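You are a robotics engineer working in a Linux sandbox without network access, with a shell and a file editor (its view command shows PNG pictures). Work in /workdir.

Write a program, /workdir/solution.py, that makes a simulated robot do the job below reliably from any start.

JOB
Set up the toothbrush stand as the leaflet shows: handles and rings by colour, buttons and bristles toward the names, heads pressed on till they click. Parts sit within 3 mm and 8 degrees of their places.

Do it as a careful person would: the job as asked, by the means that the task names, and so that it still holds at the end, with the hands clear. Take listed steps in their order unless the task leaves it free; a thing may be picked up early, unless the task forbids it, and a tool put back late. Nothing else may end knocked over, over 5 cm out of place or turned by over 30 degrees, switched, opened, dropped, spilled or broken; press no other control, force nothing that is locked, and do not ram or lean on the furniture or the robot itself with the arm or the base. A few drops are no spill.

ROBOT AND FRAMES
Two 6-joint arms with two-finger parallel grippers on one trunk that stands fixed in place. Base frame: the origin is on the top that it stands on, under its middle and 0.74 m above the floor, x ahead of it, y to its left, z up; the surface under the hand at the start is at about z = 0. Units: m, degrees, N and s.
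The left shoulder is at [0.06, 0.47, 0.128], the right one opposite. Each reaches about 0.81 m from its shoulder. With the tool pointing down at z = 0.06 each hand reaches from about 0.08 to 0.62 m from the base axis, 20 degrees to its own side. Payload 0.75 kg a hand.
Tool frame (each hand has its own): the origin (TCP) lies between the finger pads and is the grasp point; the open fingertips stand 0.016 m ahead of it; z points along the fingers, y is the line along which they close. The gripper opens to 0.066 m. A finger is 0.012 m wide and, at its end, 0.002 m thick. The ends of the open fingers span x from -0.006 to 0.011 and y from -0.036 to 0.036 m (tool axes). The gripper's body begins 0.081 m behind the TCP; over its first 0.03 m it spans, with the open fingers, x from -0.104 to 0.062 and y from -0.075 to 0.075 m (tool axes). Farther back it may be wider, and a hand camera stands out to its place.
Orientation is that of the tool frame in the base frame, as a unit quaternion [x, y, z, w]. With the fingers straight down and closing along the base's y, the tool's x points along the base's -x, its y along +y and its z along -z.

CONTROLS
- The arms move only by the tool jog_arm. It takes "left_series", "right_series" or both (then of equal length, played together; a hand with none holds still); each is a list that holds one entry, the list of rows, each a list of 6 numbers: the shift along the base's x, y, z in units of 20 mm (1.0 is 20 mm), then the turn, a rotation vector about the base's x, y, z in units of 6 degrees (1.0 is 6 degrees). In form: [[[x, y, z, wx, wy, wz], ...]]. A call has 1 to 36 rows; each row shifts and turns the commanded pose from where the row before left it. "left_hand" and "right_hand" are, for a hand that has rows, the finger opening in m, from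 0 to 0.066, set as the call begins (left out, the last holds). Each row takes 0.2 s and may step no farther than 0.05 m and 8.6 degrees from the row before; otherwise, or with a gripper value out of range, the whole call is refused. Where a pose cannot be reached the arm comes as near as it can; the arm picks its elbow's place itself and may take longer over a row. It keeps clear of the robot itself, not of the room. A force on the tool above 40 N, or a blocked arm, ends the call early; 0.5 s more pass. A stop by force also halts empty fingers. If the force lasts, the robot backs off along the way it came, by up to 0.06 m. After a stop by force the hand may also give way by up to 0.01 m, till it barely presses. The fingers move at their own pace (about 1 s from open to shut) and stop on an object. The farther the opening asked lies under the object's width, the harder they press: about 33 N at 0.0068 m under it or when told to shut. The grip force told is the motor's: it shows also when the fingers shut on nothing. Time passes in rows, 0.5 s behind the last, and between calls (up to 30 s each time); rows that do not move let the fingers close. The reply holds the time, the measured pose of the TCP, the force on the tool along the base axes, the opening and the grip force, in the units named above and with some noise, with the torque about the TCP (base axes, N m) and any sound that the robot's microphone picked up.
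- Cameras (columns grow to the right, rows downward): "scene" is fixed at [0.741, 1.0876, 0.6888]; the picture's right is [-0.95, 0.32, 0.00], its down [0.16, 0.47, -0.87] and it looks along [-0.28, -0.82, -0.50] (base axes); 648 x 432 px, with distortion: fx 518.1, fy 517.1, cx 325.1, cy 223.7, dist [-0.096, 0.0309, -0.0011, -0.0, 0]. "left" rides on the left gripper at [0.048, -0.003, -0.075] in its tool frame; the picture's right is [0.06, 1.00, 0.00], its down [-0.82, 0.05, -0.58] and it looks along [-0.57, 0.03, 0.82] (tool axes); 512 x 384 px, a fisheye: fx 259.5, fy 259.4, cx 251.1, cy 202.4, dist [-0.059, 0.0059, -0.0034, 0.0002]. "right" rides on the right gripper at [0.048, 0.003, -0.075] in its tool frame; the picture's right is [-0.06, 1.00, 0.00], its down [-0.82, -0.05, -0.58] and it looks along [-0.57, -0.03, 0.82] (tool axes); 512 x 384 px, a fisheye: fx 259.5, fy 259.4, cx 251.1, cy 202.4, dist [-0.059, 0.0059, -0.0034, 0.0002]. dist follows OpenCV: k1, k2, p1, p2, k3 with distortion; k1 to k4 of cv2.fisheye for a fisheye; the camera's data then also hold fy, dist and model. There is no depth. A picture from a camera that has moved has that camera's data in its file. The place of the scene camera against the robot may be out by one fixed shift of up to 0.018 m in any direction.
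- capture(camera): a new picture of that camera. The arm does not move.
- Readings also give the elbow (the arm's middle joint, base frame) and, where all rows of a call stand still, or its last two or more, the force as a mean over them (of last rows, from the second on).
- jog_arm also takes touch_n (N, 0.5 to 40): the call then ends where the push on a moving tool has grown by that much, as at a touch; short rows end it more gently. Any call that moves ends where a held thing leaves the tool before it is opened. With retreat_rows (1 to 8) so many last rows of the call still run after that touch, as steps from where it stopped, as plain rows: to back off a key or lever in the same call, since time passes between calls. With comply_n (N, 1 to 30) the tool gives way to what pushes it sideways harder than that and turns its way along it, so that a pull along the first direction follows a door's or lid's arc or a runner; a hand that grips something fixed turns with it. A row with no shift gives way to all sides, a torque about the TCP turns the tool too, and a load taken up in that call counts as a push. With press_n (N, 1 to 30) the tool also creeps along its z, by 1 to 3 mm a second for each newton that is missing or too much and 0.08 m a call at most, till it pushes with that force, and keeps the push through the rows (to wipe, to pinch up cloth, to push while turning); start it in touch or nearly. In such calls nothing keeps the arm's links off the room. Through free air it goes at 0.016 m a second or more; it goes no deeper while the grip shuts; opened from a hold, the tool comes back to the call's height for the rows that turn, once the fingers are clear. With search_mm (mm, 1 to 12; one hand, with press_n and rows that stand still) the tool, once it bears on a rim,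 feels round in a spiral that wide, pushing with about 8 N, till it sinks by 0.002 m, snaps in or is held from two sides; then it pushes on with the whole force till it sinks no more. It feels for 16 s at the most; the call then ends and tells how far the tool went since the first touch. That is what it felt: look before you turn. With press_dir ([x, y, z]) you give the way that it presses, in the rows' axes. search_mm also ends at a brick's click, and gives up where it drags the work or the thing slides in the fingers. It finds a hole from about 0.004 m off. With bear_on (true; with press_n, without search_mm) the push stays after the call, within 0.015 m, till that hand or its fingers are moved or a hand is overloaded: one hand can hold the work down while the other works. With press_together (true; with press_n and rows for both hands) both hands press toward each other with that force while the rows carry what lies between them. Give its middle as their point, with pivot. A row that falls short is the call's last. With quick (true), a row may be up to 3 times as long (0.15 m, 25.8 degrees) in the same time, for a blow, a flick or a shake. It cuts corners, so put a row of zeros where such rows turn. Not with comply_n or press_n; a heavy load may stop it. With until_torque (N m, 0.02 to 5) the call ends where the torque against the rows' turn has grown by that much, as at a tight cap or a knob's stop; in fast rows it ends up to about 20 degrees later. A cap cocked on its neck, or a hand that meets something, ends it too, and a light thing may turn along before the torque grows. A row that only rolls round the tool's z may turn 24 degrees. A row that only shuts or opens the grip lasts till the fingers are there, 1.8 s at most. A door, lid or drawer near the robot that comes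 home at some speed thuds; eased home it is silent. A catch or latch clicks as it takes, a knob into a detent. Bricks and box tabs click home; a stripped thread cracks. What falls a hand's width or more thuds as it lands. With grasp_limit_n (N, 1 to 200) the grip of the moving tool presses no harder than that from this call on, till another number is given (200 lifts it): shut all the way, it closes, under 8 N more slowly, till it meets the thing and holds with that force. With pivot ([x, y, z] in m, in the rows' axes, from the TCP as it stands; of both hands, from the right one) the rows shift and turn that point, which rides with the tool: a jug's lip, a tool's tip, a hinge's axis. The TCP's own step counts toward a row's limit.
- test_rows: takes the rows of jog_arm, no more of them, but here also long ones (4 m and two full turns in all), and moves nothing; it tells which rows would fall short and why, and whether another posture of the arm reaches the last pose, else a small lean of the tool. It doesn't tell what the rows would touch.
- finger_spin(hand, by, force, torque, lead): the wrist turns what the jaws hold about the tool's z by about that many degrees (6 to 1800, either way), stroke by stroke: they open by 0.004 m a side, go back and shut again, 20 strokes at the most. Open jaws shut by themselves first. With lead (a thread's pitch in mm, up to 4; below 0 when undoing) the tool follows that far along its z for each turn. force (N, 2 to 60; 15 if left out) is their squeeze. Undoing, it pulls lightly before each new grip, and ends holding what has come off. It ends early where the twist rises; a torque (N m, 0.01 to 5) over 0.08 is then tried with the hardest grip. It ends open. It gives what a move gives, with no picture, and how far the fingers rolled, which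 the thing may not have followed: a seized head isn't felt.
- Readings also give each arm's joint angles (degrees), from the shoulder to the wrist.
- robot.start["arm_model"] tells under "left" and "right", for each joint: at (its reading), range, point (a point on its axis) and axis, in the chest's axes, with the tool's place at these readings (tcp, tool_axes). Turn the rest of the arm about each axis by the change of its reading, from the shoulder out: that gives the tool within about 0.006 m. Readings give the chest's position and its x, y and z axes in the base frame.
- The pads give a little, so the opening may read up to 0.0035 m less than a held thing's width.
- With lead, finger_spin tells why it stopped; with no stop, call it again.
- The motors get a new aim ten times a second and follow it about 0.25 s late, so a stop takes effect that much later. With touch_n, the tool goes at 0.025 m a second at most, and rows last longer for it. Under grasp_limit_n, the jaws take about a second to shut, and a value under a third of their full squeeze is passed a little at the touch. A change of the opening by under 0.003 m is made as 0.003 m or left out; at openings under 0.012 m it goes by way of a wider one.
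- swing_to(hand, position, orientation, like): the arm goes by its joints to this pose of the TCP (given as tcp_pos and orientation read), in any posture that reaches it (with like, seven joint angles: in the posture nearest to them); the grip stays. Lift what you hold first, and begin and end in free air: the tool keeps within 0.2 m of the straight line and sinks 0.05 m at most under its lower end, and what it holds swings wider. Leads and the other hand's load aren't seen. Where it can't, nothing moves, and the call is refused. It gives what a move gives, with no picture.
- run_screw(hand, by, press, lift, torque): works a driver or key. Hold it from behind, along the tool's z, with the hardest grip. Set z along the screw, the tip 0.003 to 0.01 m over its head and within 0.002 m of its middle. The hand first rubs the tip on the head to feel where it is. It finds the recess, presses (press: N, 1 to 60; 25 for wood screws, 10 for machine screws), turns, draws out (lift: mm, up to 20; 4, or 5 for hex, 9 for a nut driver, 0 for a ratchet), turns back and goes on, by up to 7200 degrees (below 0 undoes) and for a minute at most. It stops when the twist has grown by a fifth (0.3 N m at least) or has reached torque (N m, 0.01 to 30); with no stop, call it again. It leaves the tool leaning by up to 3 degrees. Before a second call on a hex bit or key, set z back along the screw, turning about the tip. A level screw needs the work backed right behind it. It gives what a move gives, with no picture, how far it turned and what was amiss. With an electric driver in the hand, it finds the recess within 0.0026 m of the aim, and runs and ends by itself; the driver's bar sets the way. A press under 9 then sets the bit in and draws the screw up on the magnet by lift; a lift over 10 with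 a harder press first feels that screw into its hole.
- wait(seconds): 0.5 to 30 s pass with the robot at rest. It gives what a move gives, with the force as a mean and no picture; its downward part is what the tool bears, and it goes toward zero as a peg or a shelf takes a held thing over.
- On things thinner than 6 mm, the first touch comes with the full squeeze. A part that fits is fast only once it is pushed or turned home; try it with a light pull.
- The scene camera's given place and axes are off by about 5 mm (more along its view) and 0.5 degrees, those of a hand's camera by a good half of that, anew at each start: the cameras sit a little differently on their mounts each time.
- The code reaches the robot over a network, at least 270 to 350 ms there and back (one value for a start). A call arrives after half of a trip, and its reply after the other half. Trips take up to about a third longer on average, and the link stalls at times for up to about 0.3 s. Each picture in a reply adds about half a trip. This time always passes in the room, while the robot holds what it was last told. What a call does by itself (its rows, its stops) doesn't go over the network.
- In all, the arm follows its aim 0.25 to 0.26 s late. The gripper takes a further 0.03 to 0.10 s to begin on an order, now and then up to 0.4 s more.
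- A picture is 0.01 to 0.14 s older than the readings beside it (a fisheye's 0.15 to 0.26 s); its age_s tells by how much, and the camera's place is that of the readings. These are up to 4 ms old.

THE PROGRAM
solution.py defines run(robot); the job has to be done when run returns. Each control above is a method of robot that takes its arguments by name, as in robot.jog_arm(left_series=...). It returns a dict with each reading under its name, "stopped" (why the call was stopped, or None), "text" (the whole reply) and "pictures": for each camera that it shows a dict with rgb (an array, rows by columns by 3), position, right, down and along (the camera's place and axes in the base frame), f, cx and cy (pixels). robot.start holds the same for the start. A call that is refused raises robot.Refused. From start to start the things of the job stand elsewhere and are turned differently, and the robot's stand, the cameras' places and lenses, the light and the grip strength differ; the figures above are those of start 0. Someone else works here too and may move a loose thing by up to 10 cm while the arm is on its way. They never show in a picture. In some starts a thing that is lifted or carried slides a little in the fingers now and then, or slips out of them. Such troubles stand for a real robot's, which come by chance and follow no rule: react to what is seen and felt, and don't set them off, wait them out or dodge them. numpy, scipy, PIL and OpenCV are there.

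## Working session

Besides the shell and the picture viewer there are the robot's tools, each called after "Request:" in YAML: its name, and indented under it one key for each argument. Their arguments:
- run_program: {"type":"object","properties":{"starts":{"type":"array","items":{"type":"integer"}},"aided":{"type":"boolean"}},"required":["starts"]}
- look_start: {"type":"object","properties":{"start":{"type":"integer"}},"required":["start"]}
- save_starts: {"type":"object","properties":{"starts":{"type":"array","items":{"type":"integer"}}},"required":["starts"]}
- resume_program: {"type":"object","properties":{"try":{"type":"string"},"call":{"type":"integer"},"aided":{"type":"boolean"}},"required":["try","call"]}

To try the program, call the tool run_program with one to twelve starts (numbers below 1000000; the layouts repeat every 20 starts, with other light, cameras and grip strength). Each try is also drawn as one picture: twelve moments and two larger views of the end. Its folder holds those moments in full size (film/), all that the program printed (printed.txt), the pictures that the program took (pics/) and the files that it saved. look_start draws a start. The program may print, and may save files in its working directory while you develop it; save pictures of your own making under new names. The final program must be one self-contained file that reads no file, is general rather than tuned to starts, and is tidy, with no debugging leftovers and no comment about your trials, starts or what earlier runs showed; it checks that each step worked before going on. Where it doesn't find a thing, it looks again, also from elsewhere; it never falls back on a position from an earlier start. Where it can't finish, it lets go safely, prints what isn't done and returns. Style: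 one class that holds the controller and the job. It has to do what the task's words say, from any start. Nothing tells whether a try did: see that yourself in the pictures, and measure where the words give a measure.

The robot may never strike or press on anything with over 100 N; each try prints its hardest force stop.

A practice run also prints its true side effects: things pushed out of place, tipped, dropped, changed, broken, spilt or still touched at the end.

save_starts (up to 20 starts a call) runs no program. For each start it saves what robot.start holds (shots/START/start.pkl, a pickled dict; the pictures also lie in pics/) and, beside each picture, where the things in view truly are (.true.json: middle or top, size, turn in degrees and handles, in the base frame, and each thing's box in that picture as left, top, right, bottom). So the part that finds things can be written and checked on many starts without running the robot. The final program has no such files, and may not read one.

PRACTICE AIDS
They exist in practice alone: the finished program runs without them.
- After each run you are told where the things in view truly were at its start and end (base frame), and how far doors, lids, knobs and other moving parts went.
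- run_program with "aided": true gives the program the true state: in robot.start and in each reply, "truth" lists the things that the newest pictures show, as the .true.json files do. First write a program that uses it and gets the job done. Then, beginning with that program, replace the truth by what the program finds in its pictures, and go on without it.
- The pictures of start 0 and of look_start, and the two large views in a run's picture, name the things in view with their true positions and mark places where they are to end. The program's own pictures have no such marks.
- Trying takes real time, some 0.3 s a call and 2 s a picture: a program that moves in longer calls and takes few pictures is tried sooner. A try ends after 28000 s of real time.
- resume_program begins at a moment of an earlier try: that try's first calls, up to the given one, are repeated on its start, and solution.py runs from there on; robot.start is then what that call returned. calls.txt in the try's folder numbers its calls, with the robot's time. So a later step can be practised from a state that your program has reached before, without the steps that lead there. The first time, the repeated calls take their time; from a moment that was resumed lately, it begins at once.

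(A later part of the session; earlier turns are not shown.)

View /tmp/a.png

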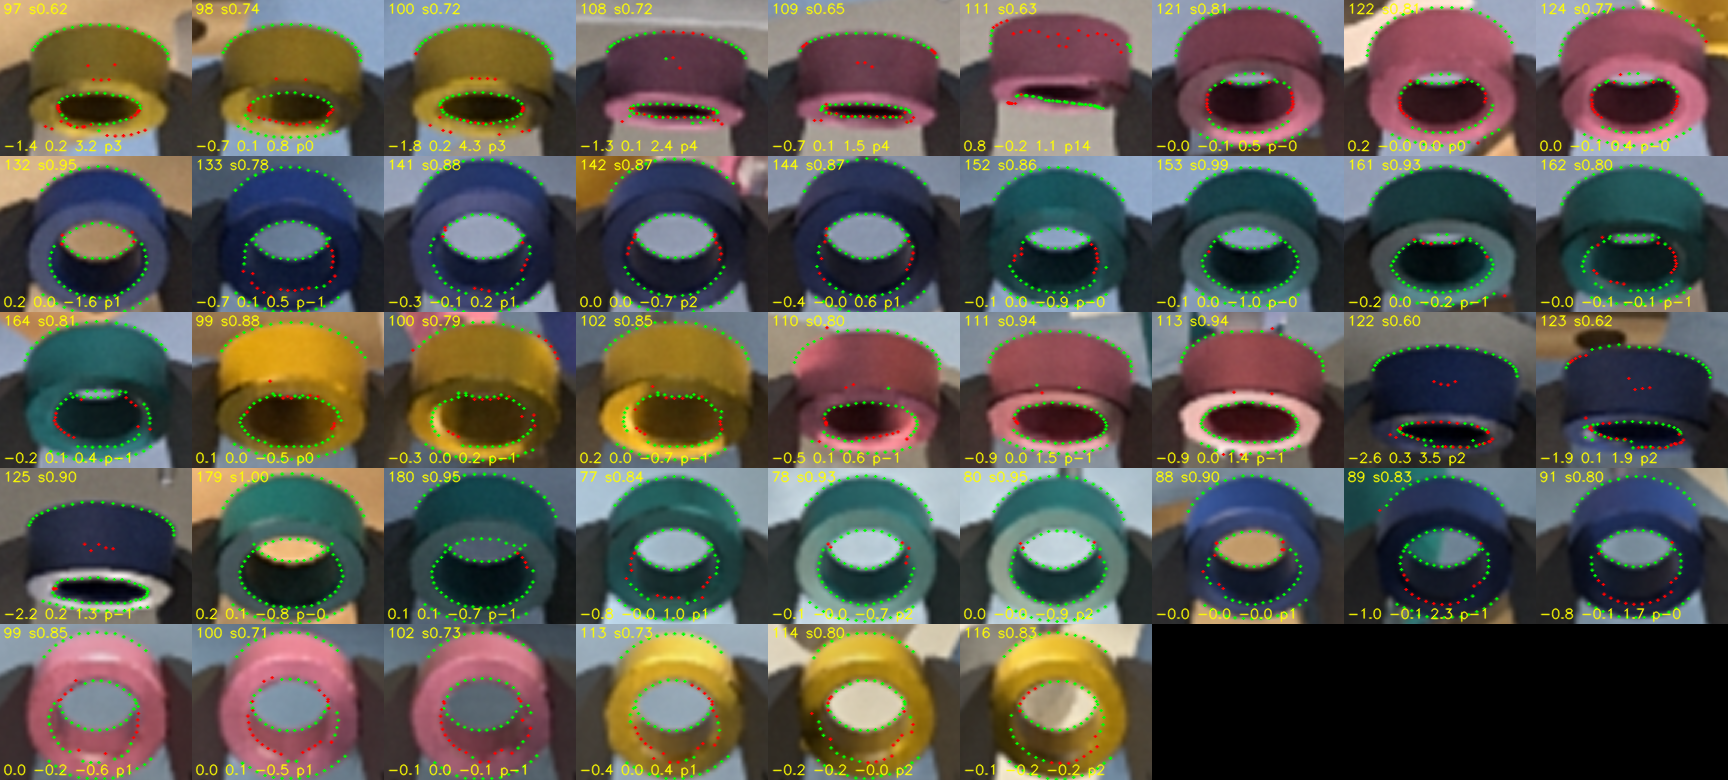

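```bash
cd /workdir && wc -l src/*.py && cat src/10_base.py src/20_shapes.py
```

```text
   227 src/10_base.py
   250 src/20_shapes.py
    90 src/25_colours.py
    52 src/27_grips.py
   414 src/30_filter.py
   345 src/40_finding.py
   248 src/50_motion.py
    78 src/55_looking.py
   170 src/57_tracking.py
   137 src/60_planning.py
   187 src/70_handling.py
   115 src/80_job.py
  2313 total
"""Sets up the family toothbrush stand: handles, rings, heads and cup, in the leaflet's order."""
from types import SimpleNamespace as Record

import cv2
import numpy as np
from scipy import ndimage
from scipy.optimize import linear_sum_assignment
from scipy.spatial import ConvexHull
from scipy.spatial.transform import Rotation

DEG = np.pi / 180
UP = np.array([0.0, 0.0, 1.0])
HANDS = ('left', 'right')
OTHER = {'left': 'right', 'right': 'left'}
OPEN = 0.066


class Setback(Exception):
    """A step did not work out and may be tried anew."""


# ---------------------------------------------------------------- poses

def unit(v):
    return v / np.maximum(np.linalg.norm(v, axis=-1, keepdims=True), 1e-12)


def turn(w):
    """Rotation matrix of a rotation vector."""
    return cv2.Rodrigues(np.asarray(w, float))[0]


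def turn_of(R):
    """Rotation vector of a rotation matrix."""
    return Rotation.from_matrix(R).as_rotvec()


def about(axis, angle):
    """Rotation matrices about a coordinate axis, for one angle or many."""
    angle = np.asarray(angle, float)
    i, j = (axis + 1) % 3, (axis + 2) % 3
    R = np.zeros(angle.shape + (3, 3))
    R[..., axis, axis] = 1
    R[..., i, i] = R[..., j, j] = np.cos(angle)
    R[..., j, i] = np.sin(angle)
    R[..., i, j] = -R[..., j, i]
    return R


def pose(p=(0, 0, 0), R=np.eye(3)):
    """Homogeneous matrices of places and rotations."""
    p, R = np.asarray(p, float), np.asarray(R, float)
    T = np.zeros(np.broadcast_shapes(p.shape[:-1], R.shape[:-2]) + (4, 4))
    T[..., :3, :3], T[..., :3, 3], T[..., 3, 3] = R, p, 1
    return T


def inverse(T):
    R = np.swapaxes(T[..., :3, :3], -1, -2)
    return pose(-(R @ T[..., :3, 3:])[..., 0], R)


def carry(T, points):
    return np.asarray(points, float) @ np.swapaxes(T[..., :3, :3], -1, -2) + (
        T[..., None, :3, 3] if T.ndim > 2 else T[:3, 3])


def shifted(T, d):
    T = T.copy()
    T[..., :3, 3] += d
    return T


def nudged(T, d):
    """The pose shifted by d[:3] and turned about its own origin by d[3:]."""
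    return pose(T[:3, 3] + d[:3], turn(d[3:]) @ T[:3, :3])


def gap(A, B):
    """The nudge that takes pose A to pose B."""
    return np.r_[B[:3, 3] - A[:3, 3], turn_of(B[:3, :3] @ A[:3, :3].T)]


def upright(p, yaw=0.0):
    return pose(p, about(2, yaw))


def yaw_of(T):
    return np.arctan2(T[1, 0] - T[0, 1], T[0, 0] + T[1, 1])


def tilt_of(T):
    return np.arccos(np.clip(T[2, 2], -1, 1))


def wrap(a):
    return (a + np.pi) % (2 * np.pi) - np.pi


def hand_axes(heading, pitch):
    """Tool axes with the fingers down, leant by pitch toward heading; the camera looks that way."""
    return about(2, heading) @ about(1, np.pi - np.asarray(pitch))


# ---------------------------------------------------------------- the arms

SHOULDER = {'left': np.array([0.06, 0.47, 0.128]), 'right': np.array([0.06, -0.47, 0.128])}
JOINT_SIGNS = {'left': np.array([-1, 1, 1, -1, 1, -1]), 'right': np.ones(6)}
JOINT_RANGE = np.array([[-175, -104, 2, -175, -105, -175], [175, 70, 178, 175, 126, 175]]) * DEG
UPPER_ARM = np.array([0.05955, 0.0, 0.3])
FOREARM = 0.3
WRIST = 0.1998


def chain(hand, q):
    """Tool pose, elbow, wrist and the six joint axes at joint angles q (one set or many)."""
    q = np.asarray(q, float)
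    waist = about(2, q[..., 0])
    elbow = SHOULDER[hand] + waist @ about(1, q[..., 1]) @ UPPER_ARM
    forearm = waist @ about(1, q[..., 1] + q[..., 2])
    wrist = elbow + FOREARM * forearm[..., 2]
    rolled = forearm @ about(2, q[..., 3])
    R = rolled @ about(1, q[..., 4]) @ about(2, q[..., 5])
    axes = np.stack([waist[..., 2], waist[..., 1], waist[..., 1],
                     forearm[..., 2], rolled[..., 1], R[..., 2]], -2)
    return pose(wrist + WRIST * R[..., 2], R), elbow, wrist, axes


def forward(hand, q):
    return chain(hand, q)[0]


def jacobian(hand, q):
    T, elbow, wrist, axes = chain(hand, q)
    pivots = np.array([SHOULDER[hand], SHOULDER[hand], elbow, wrist, wrist, wrist])
    return np.vstack([np.cross(axes, T[:3, 3] - pivots).T, axes.T])


def backward(hand, T, bend=1):
    """Joint angles for tool poses, with the wrist bent to the given side; NaN beyond reach."""
    w = T[..., :3, 3] - WRIST * T[..., :3, 2] - SHOULDER[hand]
    upper, offset = np.linalg.norm(UPPER_ARM), np.arctan2(UPPER_ARM[0], UPPER_ARM[2])
    d = np.linalg.norm(w, axis=-1)
    d = np.where((d < upper + FOREARM) & (d > 0.02), d, np.nan)
    waist = np.arctan2(w[..., 1], w[..., 0])
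    shoulder = (np.arctan2(np.hypot(w[..., 0], w[..., 1]), w[..., 2]) - offset
                - np.arccos((upper ** 2 + d * d - FOREARM ** 2) / (2 * upper * d)))
    elbow = offset + np.pi - np.arccos((upper ** 2 + FOREARM ** 2 - d * d) / (2 * upper * FOREARM))
    M = np.swapaxes(about(2, waist) @ about(1, shoulder + elbow), -1, -2) @ T[..., :3, :3]
    return np.stack([waist, shoulder, elbow,
                     np.arctan2(bend * M[..., 1, 2], bend * M[..., 0, 2]),
                     bend * np.arccos(np.clip(M[..., 2, 2], -1, 1)),
                     np.arctan2(bend * M[..., 2, 1], -bend * M[..., 2, 0])], -1)


def joints_near(hand, T, q, firmness=1e-4):
    """Joint angles that reach pose T from the posture q; damped where the arm is singular."""
    weight = np.array([1, 1, 1, 0.15, 0.15, 0.15])
    for _ in range(5):
        J = jacobian(hand, q) * weight[:, None]
        miss = gap(forward(hand, q), T) * weight
        q = q + np.linalg.solve(J.T @ J + firmness ** 2 * np.eye(6), J.T @ miss)
    return q


def weight_torque(hand, q):
    """The torque of the arm's own weight about each joint."""
    T, elbow, wrist, axes = chain(hand, q)
    base = SHOULDER[hand]
    masses = np.array([0.79, 0.32, 0.41, 0.115, 0.9])
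    centres = np.array([base + 0.65 * (elbow - base), elbow + 0.35 * (wrist - elbow),
                        elbow + 0.85 * (wrist - elbow), wrist + 0.045 * T[:3, 2],
                        wrist + T[:3, :3] @ [-0.012, 0, 0.085]])
    borne = np.triu(np.ones((6, 5)), -1) * masses
    pivots = np.array([base, base, elbow, wrist, wrist, wrist])
    moments = borne @ centres - borne.sum(1)[:, None] * pivots
    return (axes * np.cross(moments, -9.81 * UP)).sum(1)


# ---------------------------------------------------------------- cameras

def pixels(view, X):
    """Pixels of points given in the camera's axes."""
    X = np.asarray(X, float)
    k = view.dist
    if view.fisheye:
        r = np.maximum(np.hypot(X[..., 0], X[..., 1]), 1e-12)
        t = np.minimum(np.arctan2(r, X[..., 2]), 1.5)
        s = t * t
        m = X[..., :2] * (t * (1 + s * (k[0] + s * (k[1] + s * (k[2] + s * k[3])))) / r)[..., None]
    else:
        m = np.clip(X[..., :2] / np.maximum(X[..., 2:], 1e-3), -1.5, 1.5)
        x, y = m[..., 0], m[..., 1]
        s = x * x + y * y
        m = m * (1 + s * (k[0] + s * (k[1] + s * k[4])))[..., None] + np.stack(
            [2 * k[2] * x * y + k[3] * (s + 2 * x * x), k[2] * (s + 2 * y * y) + 2 * k[3] * x * y], -1)
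    return m * view.focal + view.centre


def project(view, points):
    return pixels(view, carry(inverse(view.T), points))


def rays(view, uv):
    """Directions, in base axes, in which these pixels look."""
    goal = (np.asarray(uv, float) - view.centre) / view.focal
    m = goal.copy()
    for _ in range(8):
        t = np.maximum(np.linalg.norm(m, axis=-1, keepdims=True), 1e-9)
        X = np.concatenate([m * np.sin(t) / t, np.cos(t)] if view.fisheye else [m, np.ones_like(t)], -1)
        m += goal - (pixels(view, X) - view.centre) / view.focal
    return unit(X) @ view.T[:3, :3].T


def on_level(view, uv, z):
    """Where the rays of these pixels meet the level z."""
    d, eye = rays(view, uv), view.T[:3, 3]
    return eye + d * ((z - eye[2]) / np.minimum(d[..., 2], -1e-3))[..., None]


def sample(image, uv):
    """Bilinear samples of an image at pixels of any array shape; zero outside."""
    flat = np.asarray(uv, np.float32).reshape(-1, 2)
    grid = np.zeros((-(-max(len(flat), 1) // 512) * 512, 2), np.float32)
    grid[:len(flat)] = flat
    found = cv2.remap(image, grid.reshape(-1, 512, 2), None, cv2.INTER_LINEAR)
    return found.reshape((len(grid),) + image.shape[2:])[:len(flat)].reshape(np.shape(uv)[:-1] + image.shape[2:])


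# ---------------------------------------------------------------- the parts
# A part's frame has its origin in the middle of its foot and z along its axis.
# Buttons, bristles and the names on the stand face its -y.

COLOURS = ('teal', 'blue', 'pink', 'yellow')
HOLE_X = np.array([-0.125, -0.070, -0.015, 0.040, 0.112])
HOLE_RADIUS = np.array([0.0144, 0.0144, 0.0144, 0.0144, 0.0244])
HOLE_FLOOR = 0.010
SLABS = {'stand': np.array([0.32, 0.08, 0.03]), 'block': np.array([0.056, 0.25, 0.024]),
         'board': np.array([0.11, 0.25, 0.012])}
SHOULDER_Z = 0.118
SHAFT_TOP = 0.148
BUTTON_Z = 0.081
RING_HEIGHT = 0.008
HEAD_SEAT = 0.1285
HEAD_CATCH = 0.0075

# Profiles (radius, height) of the round parts, walked with the material on the left.
PROFILES = {kind: np.array(profile) / 1000 for kind, profile in {
    'handle': [[0, 0], [14, 0], [14, 97.7], [9.55, 117.8], [4.75, 117.8], [4.75, 125.8], [1.9, 125.8], [1.9, 146.8],
               [1.1, 148], [0, 148]],
    'ring': [[5.9, 0], [9, 0], [9, 8], [5.9, 8], [5.9, 0]],
    'head': [[0, 0], [6.55, 0], [6.55, 6.3], [3.25, 41], [2.83, 56], [0, 56]],
    'cup': [[0, 0], [24, 0], [24, 28], [27, 73.4], [25.7, 75], [24, 73.8], [21.5, 4], [0, 4]]}.items()}
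# The plate and the bristles of a head, as boxes with rounded edges: middle, half size, rounding.
BRUSH = [(np.array([0, 0, 68]) / 1000, np.array([5.45, 2.7, 12]) / 1000, 0.0016),
         (np.array([0, -6.5, 68]) / 1000, np.array([4.7, 5, 10.35]) / 1000, 0.0005)]

# Edges of a finger that stand out in the hand camera; y counts outward from half the opening.
FINGER_EDGES = np.array([[[7.0, 0, 15.5], [-0.3, 0, 15.5]], [[-2.3, 0.2, 13.5], [-25.1, 6.6, -48.6]],
                         [[9.0, 3.6, 11.9], [16.4, 19.9, -25.5]]]) / 1000
FINGER_HULLS = [np.array(hull) / 1000 for hull in (
    [[8.3, 0, 15.5], [-1.6, 0, 15.5], [8.3, 2, 15.5], [-30, 7.5, -60], [19, 26, -39], [19, 6, -42], [-20, 35, -60]],
    [[19, 6, -42], [29, 7, -50], [29, 24, -50], [19, 30, -40], [29, 7, -60], [29, 40, -66], [-22, 8, -64],
     [-22, 8, -80], [29, 7, -80], [29, 45, -80]])]
PAD = np.array([0.0033, 0.0, 0.0155])


def stroke(a, b, step):
    """Points about a step apart along a straight edge, with its direction."""
    a, b = np.asarray(a, float), np.asarray(b, float)
    n = int(np.clip(np.linalg.norm(b - a) / step, 2, 40))
    return a + (b - a) * ((np.arange(n) + 0.5) / n)[:, None], np.tile(unit(b - a), (n, 1))


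def hoop(radius, z, step):
    """Points about a step apart round a circle on the z axis, with their radial directions."""
    n = int(np.clip(2 * np.pi * radius / step, 10, 48))
    a = (np.arange(n) + 0.5) * 2 * np.pi / n
    radial = np.c_[np.cos(a), np.sin(a), 0 * a]
    return radius * radial + z * UP, radial


def gather(pieces):
    """Joins (points, directions, outward directions, kind of edge) into one outline."""
    if not pieces:
        return np.zeros((0, 3)), np.zeros((0, 3)), np.zeros((0, 3)), np.zeros(0)
    return tuple(np.concatenate([np.broadcast_to(p[i], p[0].shape if i < 3 else len(p[0])) for p in pieces])
                 for i in range(4))


def inside_profile(profile, points):
    """Whether points lie within the round part with this profile."""
    r, z = np.hypot(points[..., 0], points[..., 1]), points[..., 2]
    inside = np.zeros(r.shape, bool)
    for (r0, z0), (r1, z1) in zip(profile[:-1], profile[1:]):
        if z0 != z1:
            inside ^= ((z0 > z) != (z1 > z)) & (r < r0 + (z - z0) * (r1 - r0) / (z1 - z0))
    return inside


def round_outline(profile, eye, step, creases=()):
    """The outline of a round part seen from eye: kind 1 for its silhouette, 0 for a crease."""
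    edge = np.diff(profile, axis=0)
    normals = unit(np.c_[edge[:, 1], -edge[:, 0]])
    distance, bearing = max(np.hypot(eye[0], eye[1]), 1e-6), np.arctan2(eye[1], eye[0])
    pieces = []
    for i, (nr, nz) in enumerate(normals):
        (r0, z0), (r1, z1) = profile[i], profile[i + 1]
        grazing = (nr * r0 - nz * (eye[2] - z0)) / (nr * distance) if nr > 0.5 else 2
        for side in (-1, 1) if abs(grazing) < 0.97 else ():
            radial = about(2, bearing + side * np.arccos(grazing))[:, 0]
            pieces.append(stroke(r0 * radial + z0 * UP, r1 * radial + z1 * UP, step) + (nr * radial + nz * UP, 1))
        if r0 == 0:
            continue
        points, radial = hoop(r0, z0, step)
        faces = [n[0] * radial + n[1] * UP for n in (normals[i - 1], normals[i])]
        seen = [(face * unit(eye - points)).sum(1) > 0 for face in faces]
        convex = edge[i - 1, 0] * edge[i, 1] - edge[i - 1, 1] * edge[i, 0] > 0
        for kind, keep in ((1, (seen[0] != seen[1]) & convex), (0, seen[0] & seen[1] & (i in creases))):
            pieces.append((points[keep], np.cross(UP, radial[keep]), (faces[0] + faces[1])[keep], kind))
    return pieces


def box_outline(middle, half, rounding, eye, step):
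    """The silhouette of a box with rounded edges."""
    core, pieces = half - rounding, []
    for i, j, k in ((0, 1, 2), (1, 2, 0), (2, 0, 1)):
        for sj, sk in ((-1, -1), (-1, 1), (1, -1), (1, 1)):
            along, out_j, out_k = np.eye(3)[[i, j, k]] * [[1], [sj], [sk]]
            centre = middle + core * (out_j + out_k)
            if ((eye - centre) @ out_j > 0) != ((eye - centre) @ out_k > 0):
                outward = unit(np.cross(along, eye - centre))
                outward *= np.sign(outward @ (out_j + out_k))
                centre = centre + rounding * outward
                pieces.append(stroke(centre - core * along, centre + core * along, step) + (outward, 1))
    return pieces


def inside_part(kind, points):
    inside = inside_profile(PROFILES[kind], points)
    for middle, half, rounding in BRUSH if kind == 'head' else ():
        inside |= np.linalg.norm(np.maximum(np.abs(points - middle) - half + rounding, 0), axis=-1) < rounding
    return inside


def slab_outline(kind, eye, step):
    """The edges of a slab's top that show against the table, and the rims of the stand's holes."""
    size = SLABS[kind]
    corners = np.array([[-1, -1], [1, -1], [1, 1], [-1, 1]]) * size[:2] / 2
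    pieces = []
    for a, b in zip(corners, np.roll(corners, -1, 0)):
        outward = np.r_[unit(a + b), 0]
        facing = outward @ (eye - np.r_[a, 0]) > 0
        z = 0 if facing and kind != 'stand' else size[2]
        pieces.append(stroke(np.r_[a, z], np.r_[b, z], step) + (outward, 0 if facing and kind == 'stand' else 1))
    for x, radius in zip(HOLE_X, HOLE_RADIUS) if kind == 'stand' else ():
        points, radial = hoop(radius, size[2], step)
        pieces.append((points + [x, 0, 0], np.cross(UP, radial), -radial, 2))
    return gather(pieces)


def finger_outline(opening):
    pieces = []
    for side in (-1, 1):
        for (a, b), step, outward in zip(FINGER_EDGES, (0.001, 0.0025, 0.002), (UP, (-1, -1, 0), (1, 1, 0))):
            ends = (np.array([a, b]) + [0, opening / 2, 0]) * [1, side, 1]
            pieces.append(stroke(ends[0], ends[1], step) + (np.array(outward) * [1, side, 1], 3))
    return gather(pieces)


def outline(kind, eye, step):
    if kind in SLABS:
        return slab_outline(kind, eye, step)
    pieces = round_outline(PROFILES[kind], eye, step, {'handle': (4,), 'ring': (3,), 'cup': (3, 5)}.get(kind, ()))
    for box in BRUSH if kind == 'head' else ():
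        pieces += box_outline(*box, eye, step)
    points, along, outward, kinds = gather(pieces)
    sight = unit(eye - points)[:, None] * np.r_[-np.geomspace(0.0008, 0.03, 10), np.geomspace(0.0008, 0.12, 16)][:, None]
    blocked = inside_part(kind, (points + 0.0002 * unit(outward))[:, None] + sight)
    clear = ~blocked[:, 10:].any(1) & ~(blocked[:, :10].any(1) & (kind == 'head'))
    return points[clear], along[clear], outward[clear], kinds[clear]


def find_edges(image, uv, normals, reach, polarity):
    """How far along each normal the best edge lies, and how strong it is."""
    t = np.arange(-reach - 1.5, reach + 1.51, 0.5)
    across = normals[:, None, None] * t[:, None, None]
    beside = normals[:, None, None, ::-1] * [-1, 1] * np.array([-1, 0, 1])[:, None]
    slope = 2 * ndimage.gaussian_filter1d(sample(image, uv[:, None, None] + across + beside).mean(2),
                                          1.3, axis=1, order=1, mode='nearest')
    strength = np.linalg.norm(slope, axis=2) * (slope.sum(2) * polarity[:, None] >= 0)
    peak = np.zeros(strength.shape, bool)
    peak[:, 2:-2] = (strength[:, 2:-2] >= strength[:, 1:-3]) & (strength[:, 2:-2] > strength[:, 3:-1])
    i = np.argmax(np.sqrt(strength) * peak * np.exp(-0.5 * (t / reach) ** 2), 1).clip(1, len(t) - 2)
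    k = np.arange(len(uv))
    a, b, c = strength[k, i - 1], strength[k, i], strength[k, i + 1]
    return t[i] + np.clip(0.25 * (a - c) / np.minimum(a - 2 * b + c, -1e-6), -0.5, 0.5), b * peak[k, i]


def lever(arm):
    """How a nudge about one point shows at another, arm away."""
    M = np.eye(6)
    M[:3, 3:] = np.cross(arm, np.eye(3))
    return M


# ---------------------------------------------------------------- bulk, for keeping clear

FINGER_BALLS = np.array([[0.4, 2, 13.5, 2], [6.2, 2, 13.5, 2], [-1, 3.5, 7, 3], [6.8, 3.5, 7, 3],
                         [-3, 6, -2, 4.5], [7, 6, -2, 4.5], [-5.5, 9.5, -14, 6.5], [7, 9.5, -14, 6.5],
                         [-9, 13.5, -28, 9], [8, 13.5, -28, 9], [-12, 18, -44, 12], [11, 18, -44, 12],
                         [-14, 22, -62, 16], [14, 22, -60, 16], [-10, 6, -14, 4], [11, 6, -14, 4],
                         [-15, 8, -28, 5], [13, 8, -28, 5], [-20, 10, -44, 6], [15, 10, -41, 6],
                         [23, 13, -54, 9], [23, 13, -69, 9], [22, 29, -57, 11]]) / 1000
BODY_BALLS = np.array([[x, y, -97, 20] for x in (-10, 10) for y in (-57, -30, 0, 30, 57)] + [
    [46, 0, -88, 20], [-82, 0, -106, 29], [-46, 0, -120, 22], [0, 0, -135, 36], [0, 0, -168, 35],
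    [0, 0, -200, 36]]) / 1000
LINK_RADIUS = 0.035
BASE_BALLS = np.array([[0, 0, -90, 75], [0, 0, -40, 62], [0, 0, 0, 55], [-130, 0, -100, 65]]) / 1000
PART_BALLS = {'handle': [[0, 0, z, 14] for z in range(14, 115, 16)] + [[0, 0, 128, 6], [0, 0, 138, 3], [0, 0, 147, 3]],
              'ring': [[4.5 * np.cos(a), 4.5 * np.sin(a), 4, 5] for a in np.arange(6) * np.pi / 3],
              'head': [[0, 0, 6, 6.5], [0, 0, 17, 6], [0, 0, 28, 5], [0, 0, 38, 4], [0, 0, 47, 4],
                       [0, -3, 61, 9], [0, -3, 72, 9]],
              'cup': [[x, y, z, 14] for z in (14, 38, 62) for x, y in ((13, 0), (-13, 0), (0, 13), (0, -13),
                                                                      (9, 9), (-9, 9), (9, -9), (-9, -9))]}
PART_BALLS = {kind: np.array(balls) / 1000 for kind, balls in PART_BALLS.items()}
PEG_BALLS = np.array([[0.028, y, z, 0.003] for y in (-0.09, -0.03, 0.03, 0.09) for z in (0.018, 0.025)])
LEAFLET = np.array([[-0.21, -0.0965, 0], [0.21, -0.0965, 0], [0.21, 0.045, 0.265], [-0.21, 0.045, 0.265]])
LEAFLET_BULK = np.vstack([LEAFLET, LEAFLET[:2] * [1, -1, 1]])
POST_BALLS = np.array([[0, 0, 0.02, 0.047], [0, 0, 0.06, 0.042]] + [
    [-0.13 * t, 0, 0.07 + 0.53 * t, 0.026] for t in np.linspace(0.05, 1, 20)] + [[-0.1, 0, 0.8, 0.15]])


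def tool_balls(opening):
    finger = FINGER_BALLS + [0, opening / 2, 0, 0]
    return np.vstack([finger, finger * [1, -1, 1, 1], BODY_BALLS])


def arm_balls(hand, q):
    """Centres of the balls along the upper arm, and of those along the forearm."""
    q = np.asarray(q, float)
    _, elbow, wrist, _ = chain(hand, q)
    axes = (about(2, q[..., 0]) @ about(1, q[..., 1]))[..., None, :, :]
    upper = np.array([[t, side] for t in np.linspace(1 / 3, 1, 5) for side in (-0.033, 0.033)])
    fore = np.array([[0, -0.03], [0, 0.03], [1, -0.02], [1, 0.02], [2, 0], [3, 0], [4, 0], [5, 0]]) / [6, 1]
    return (SHOULDER[hand] + upper[:, :1] * UPPER_ARM[2] * axes[..., 2] + upper[:, 1:] * axes[..., 1],
            elbow[..., None, :] + fore[:, :1] * (wrist - elbow)[..., None, :] + fore[:, 1:] * axes[..., 1])


def base_distance(points):
    """How far points, given from the foot of an arm, are from its turntable, its column and the box behind them."""
    x, y, z = np.moveaxis(points, -1, 0)
    radius, box = np.hypot(x, y), np.hypot(np.maximum(np.abs(x + 0.098) - 0.098, 0), np.maximum(np.abs(y) - 0.052, 0))
    solids = (radius - 0.101, z - 0.074), (radius - 0.037, z - 0.146), (box, z - 0.081)
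    return np.min([np.hypot(np.maximum(aside, 0), np.maximum(above, 0)) for aside, above in solids], 0)


def box_distance(points, T, half):
    d = np.abs(carry(inverse(T), points)) - half
    return np.linalg.norm(np.maximum(d, 0), axis=-1) + np.minimum(d.max(-1), 0)


def box_corners(half):
    return np.array([[x, y, z] for x in (-1, 1) for y in (-1, 1) for z in (0, 1)]) * half


def solid_distance(points, corners):
    """A close lower bound of the distance from the convex hull of these corners."""
    bevels = [v for v in np.ndindex(3, 3, 2) if v != (1, 1, 0)]
    normals = np.vstack([ConvexHull(corners).equations[:, :3], unit(np.array(bevels) - [1.0, 1, 0])])
    return (points @ normals.T - (corners @ normals.T).max(0)).max(-1)


def ball_distance(points, balls):
    flat = points.reshape(-1, 3)
    square = (flat * flat).sum(1)[:, None] - 2 * flat @ balls[:, :3].T + (balls[:, :3] ** 2).sum(1)
    return (np.sqrt(np.maximum(square, 0)) - balls[:, 3]).min(1).reshape(points.shape[:-1])
```

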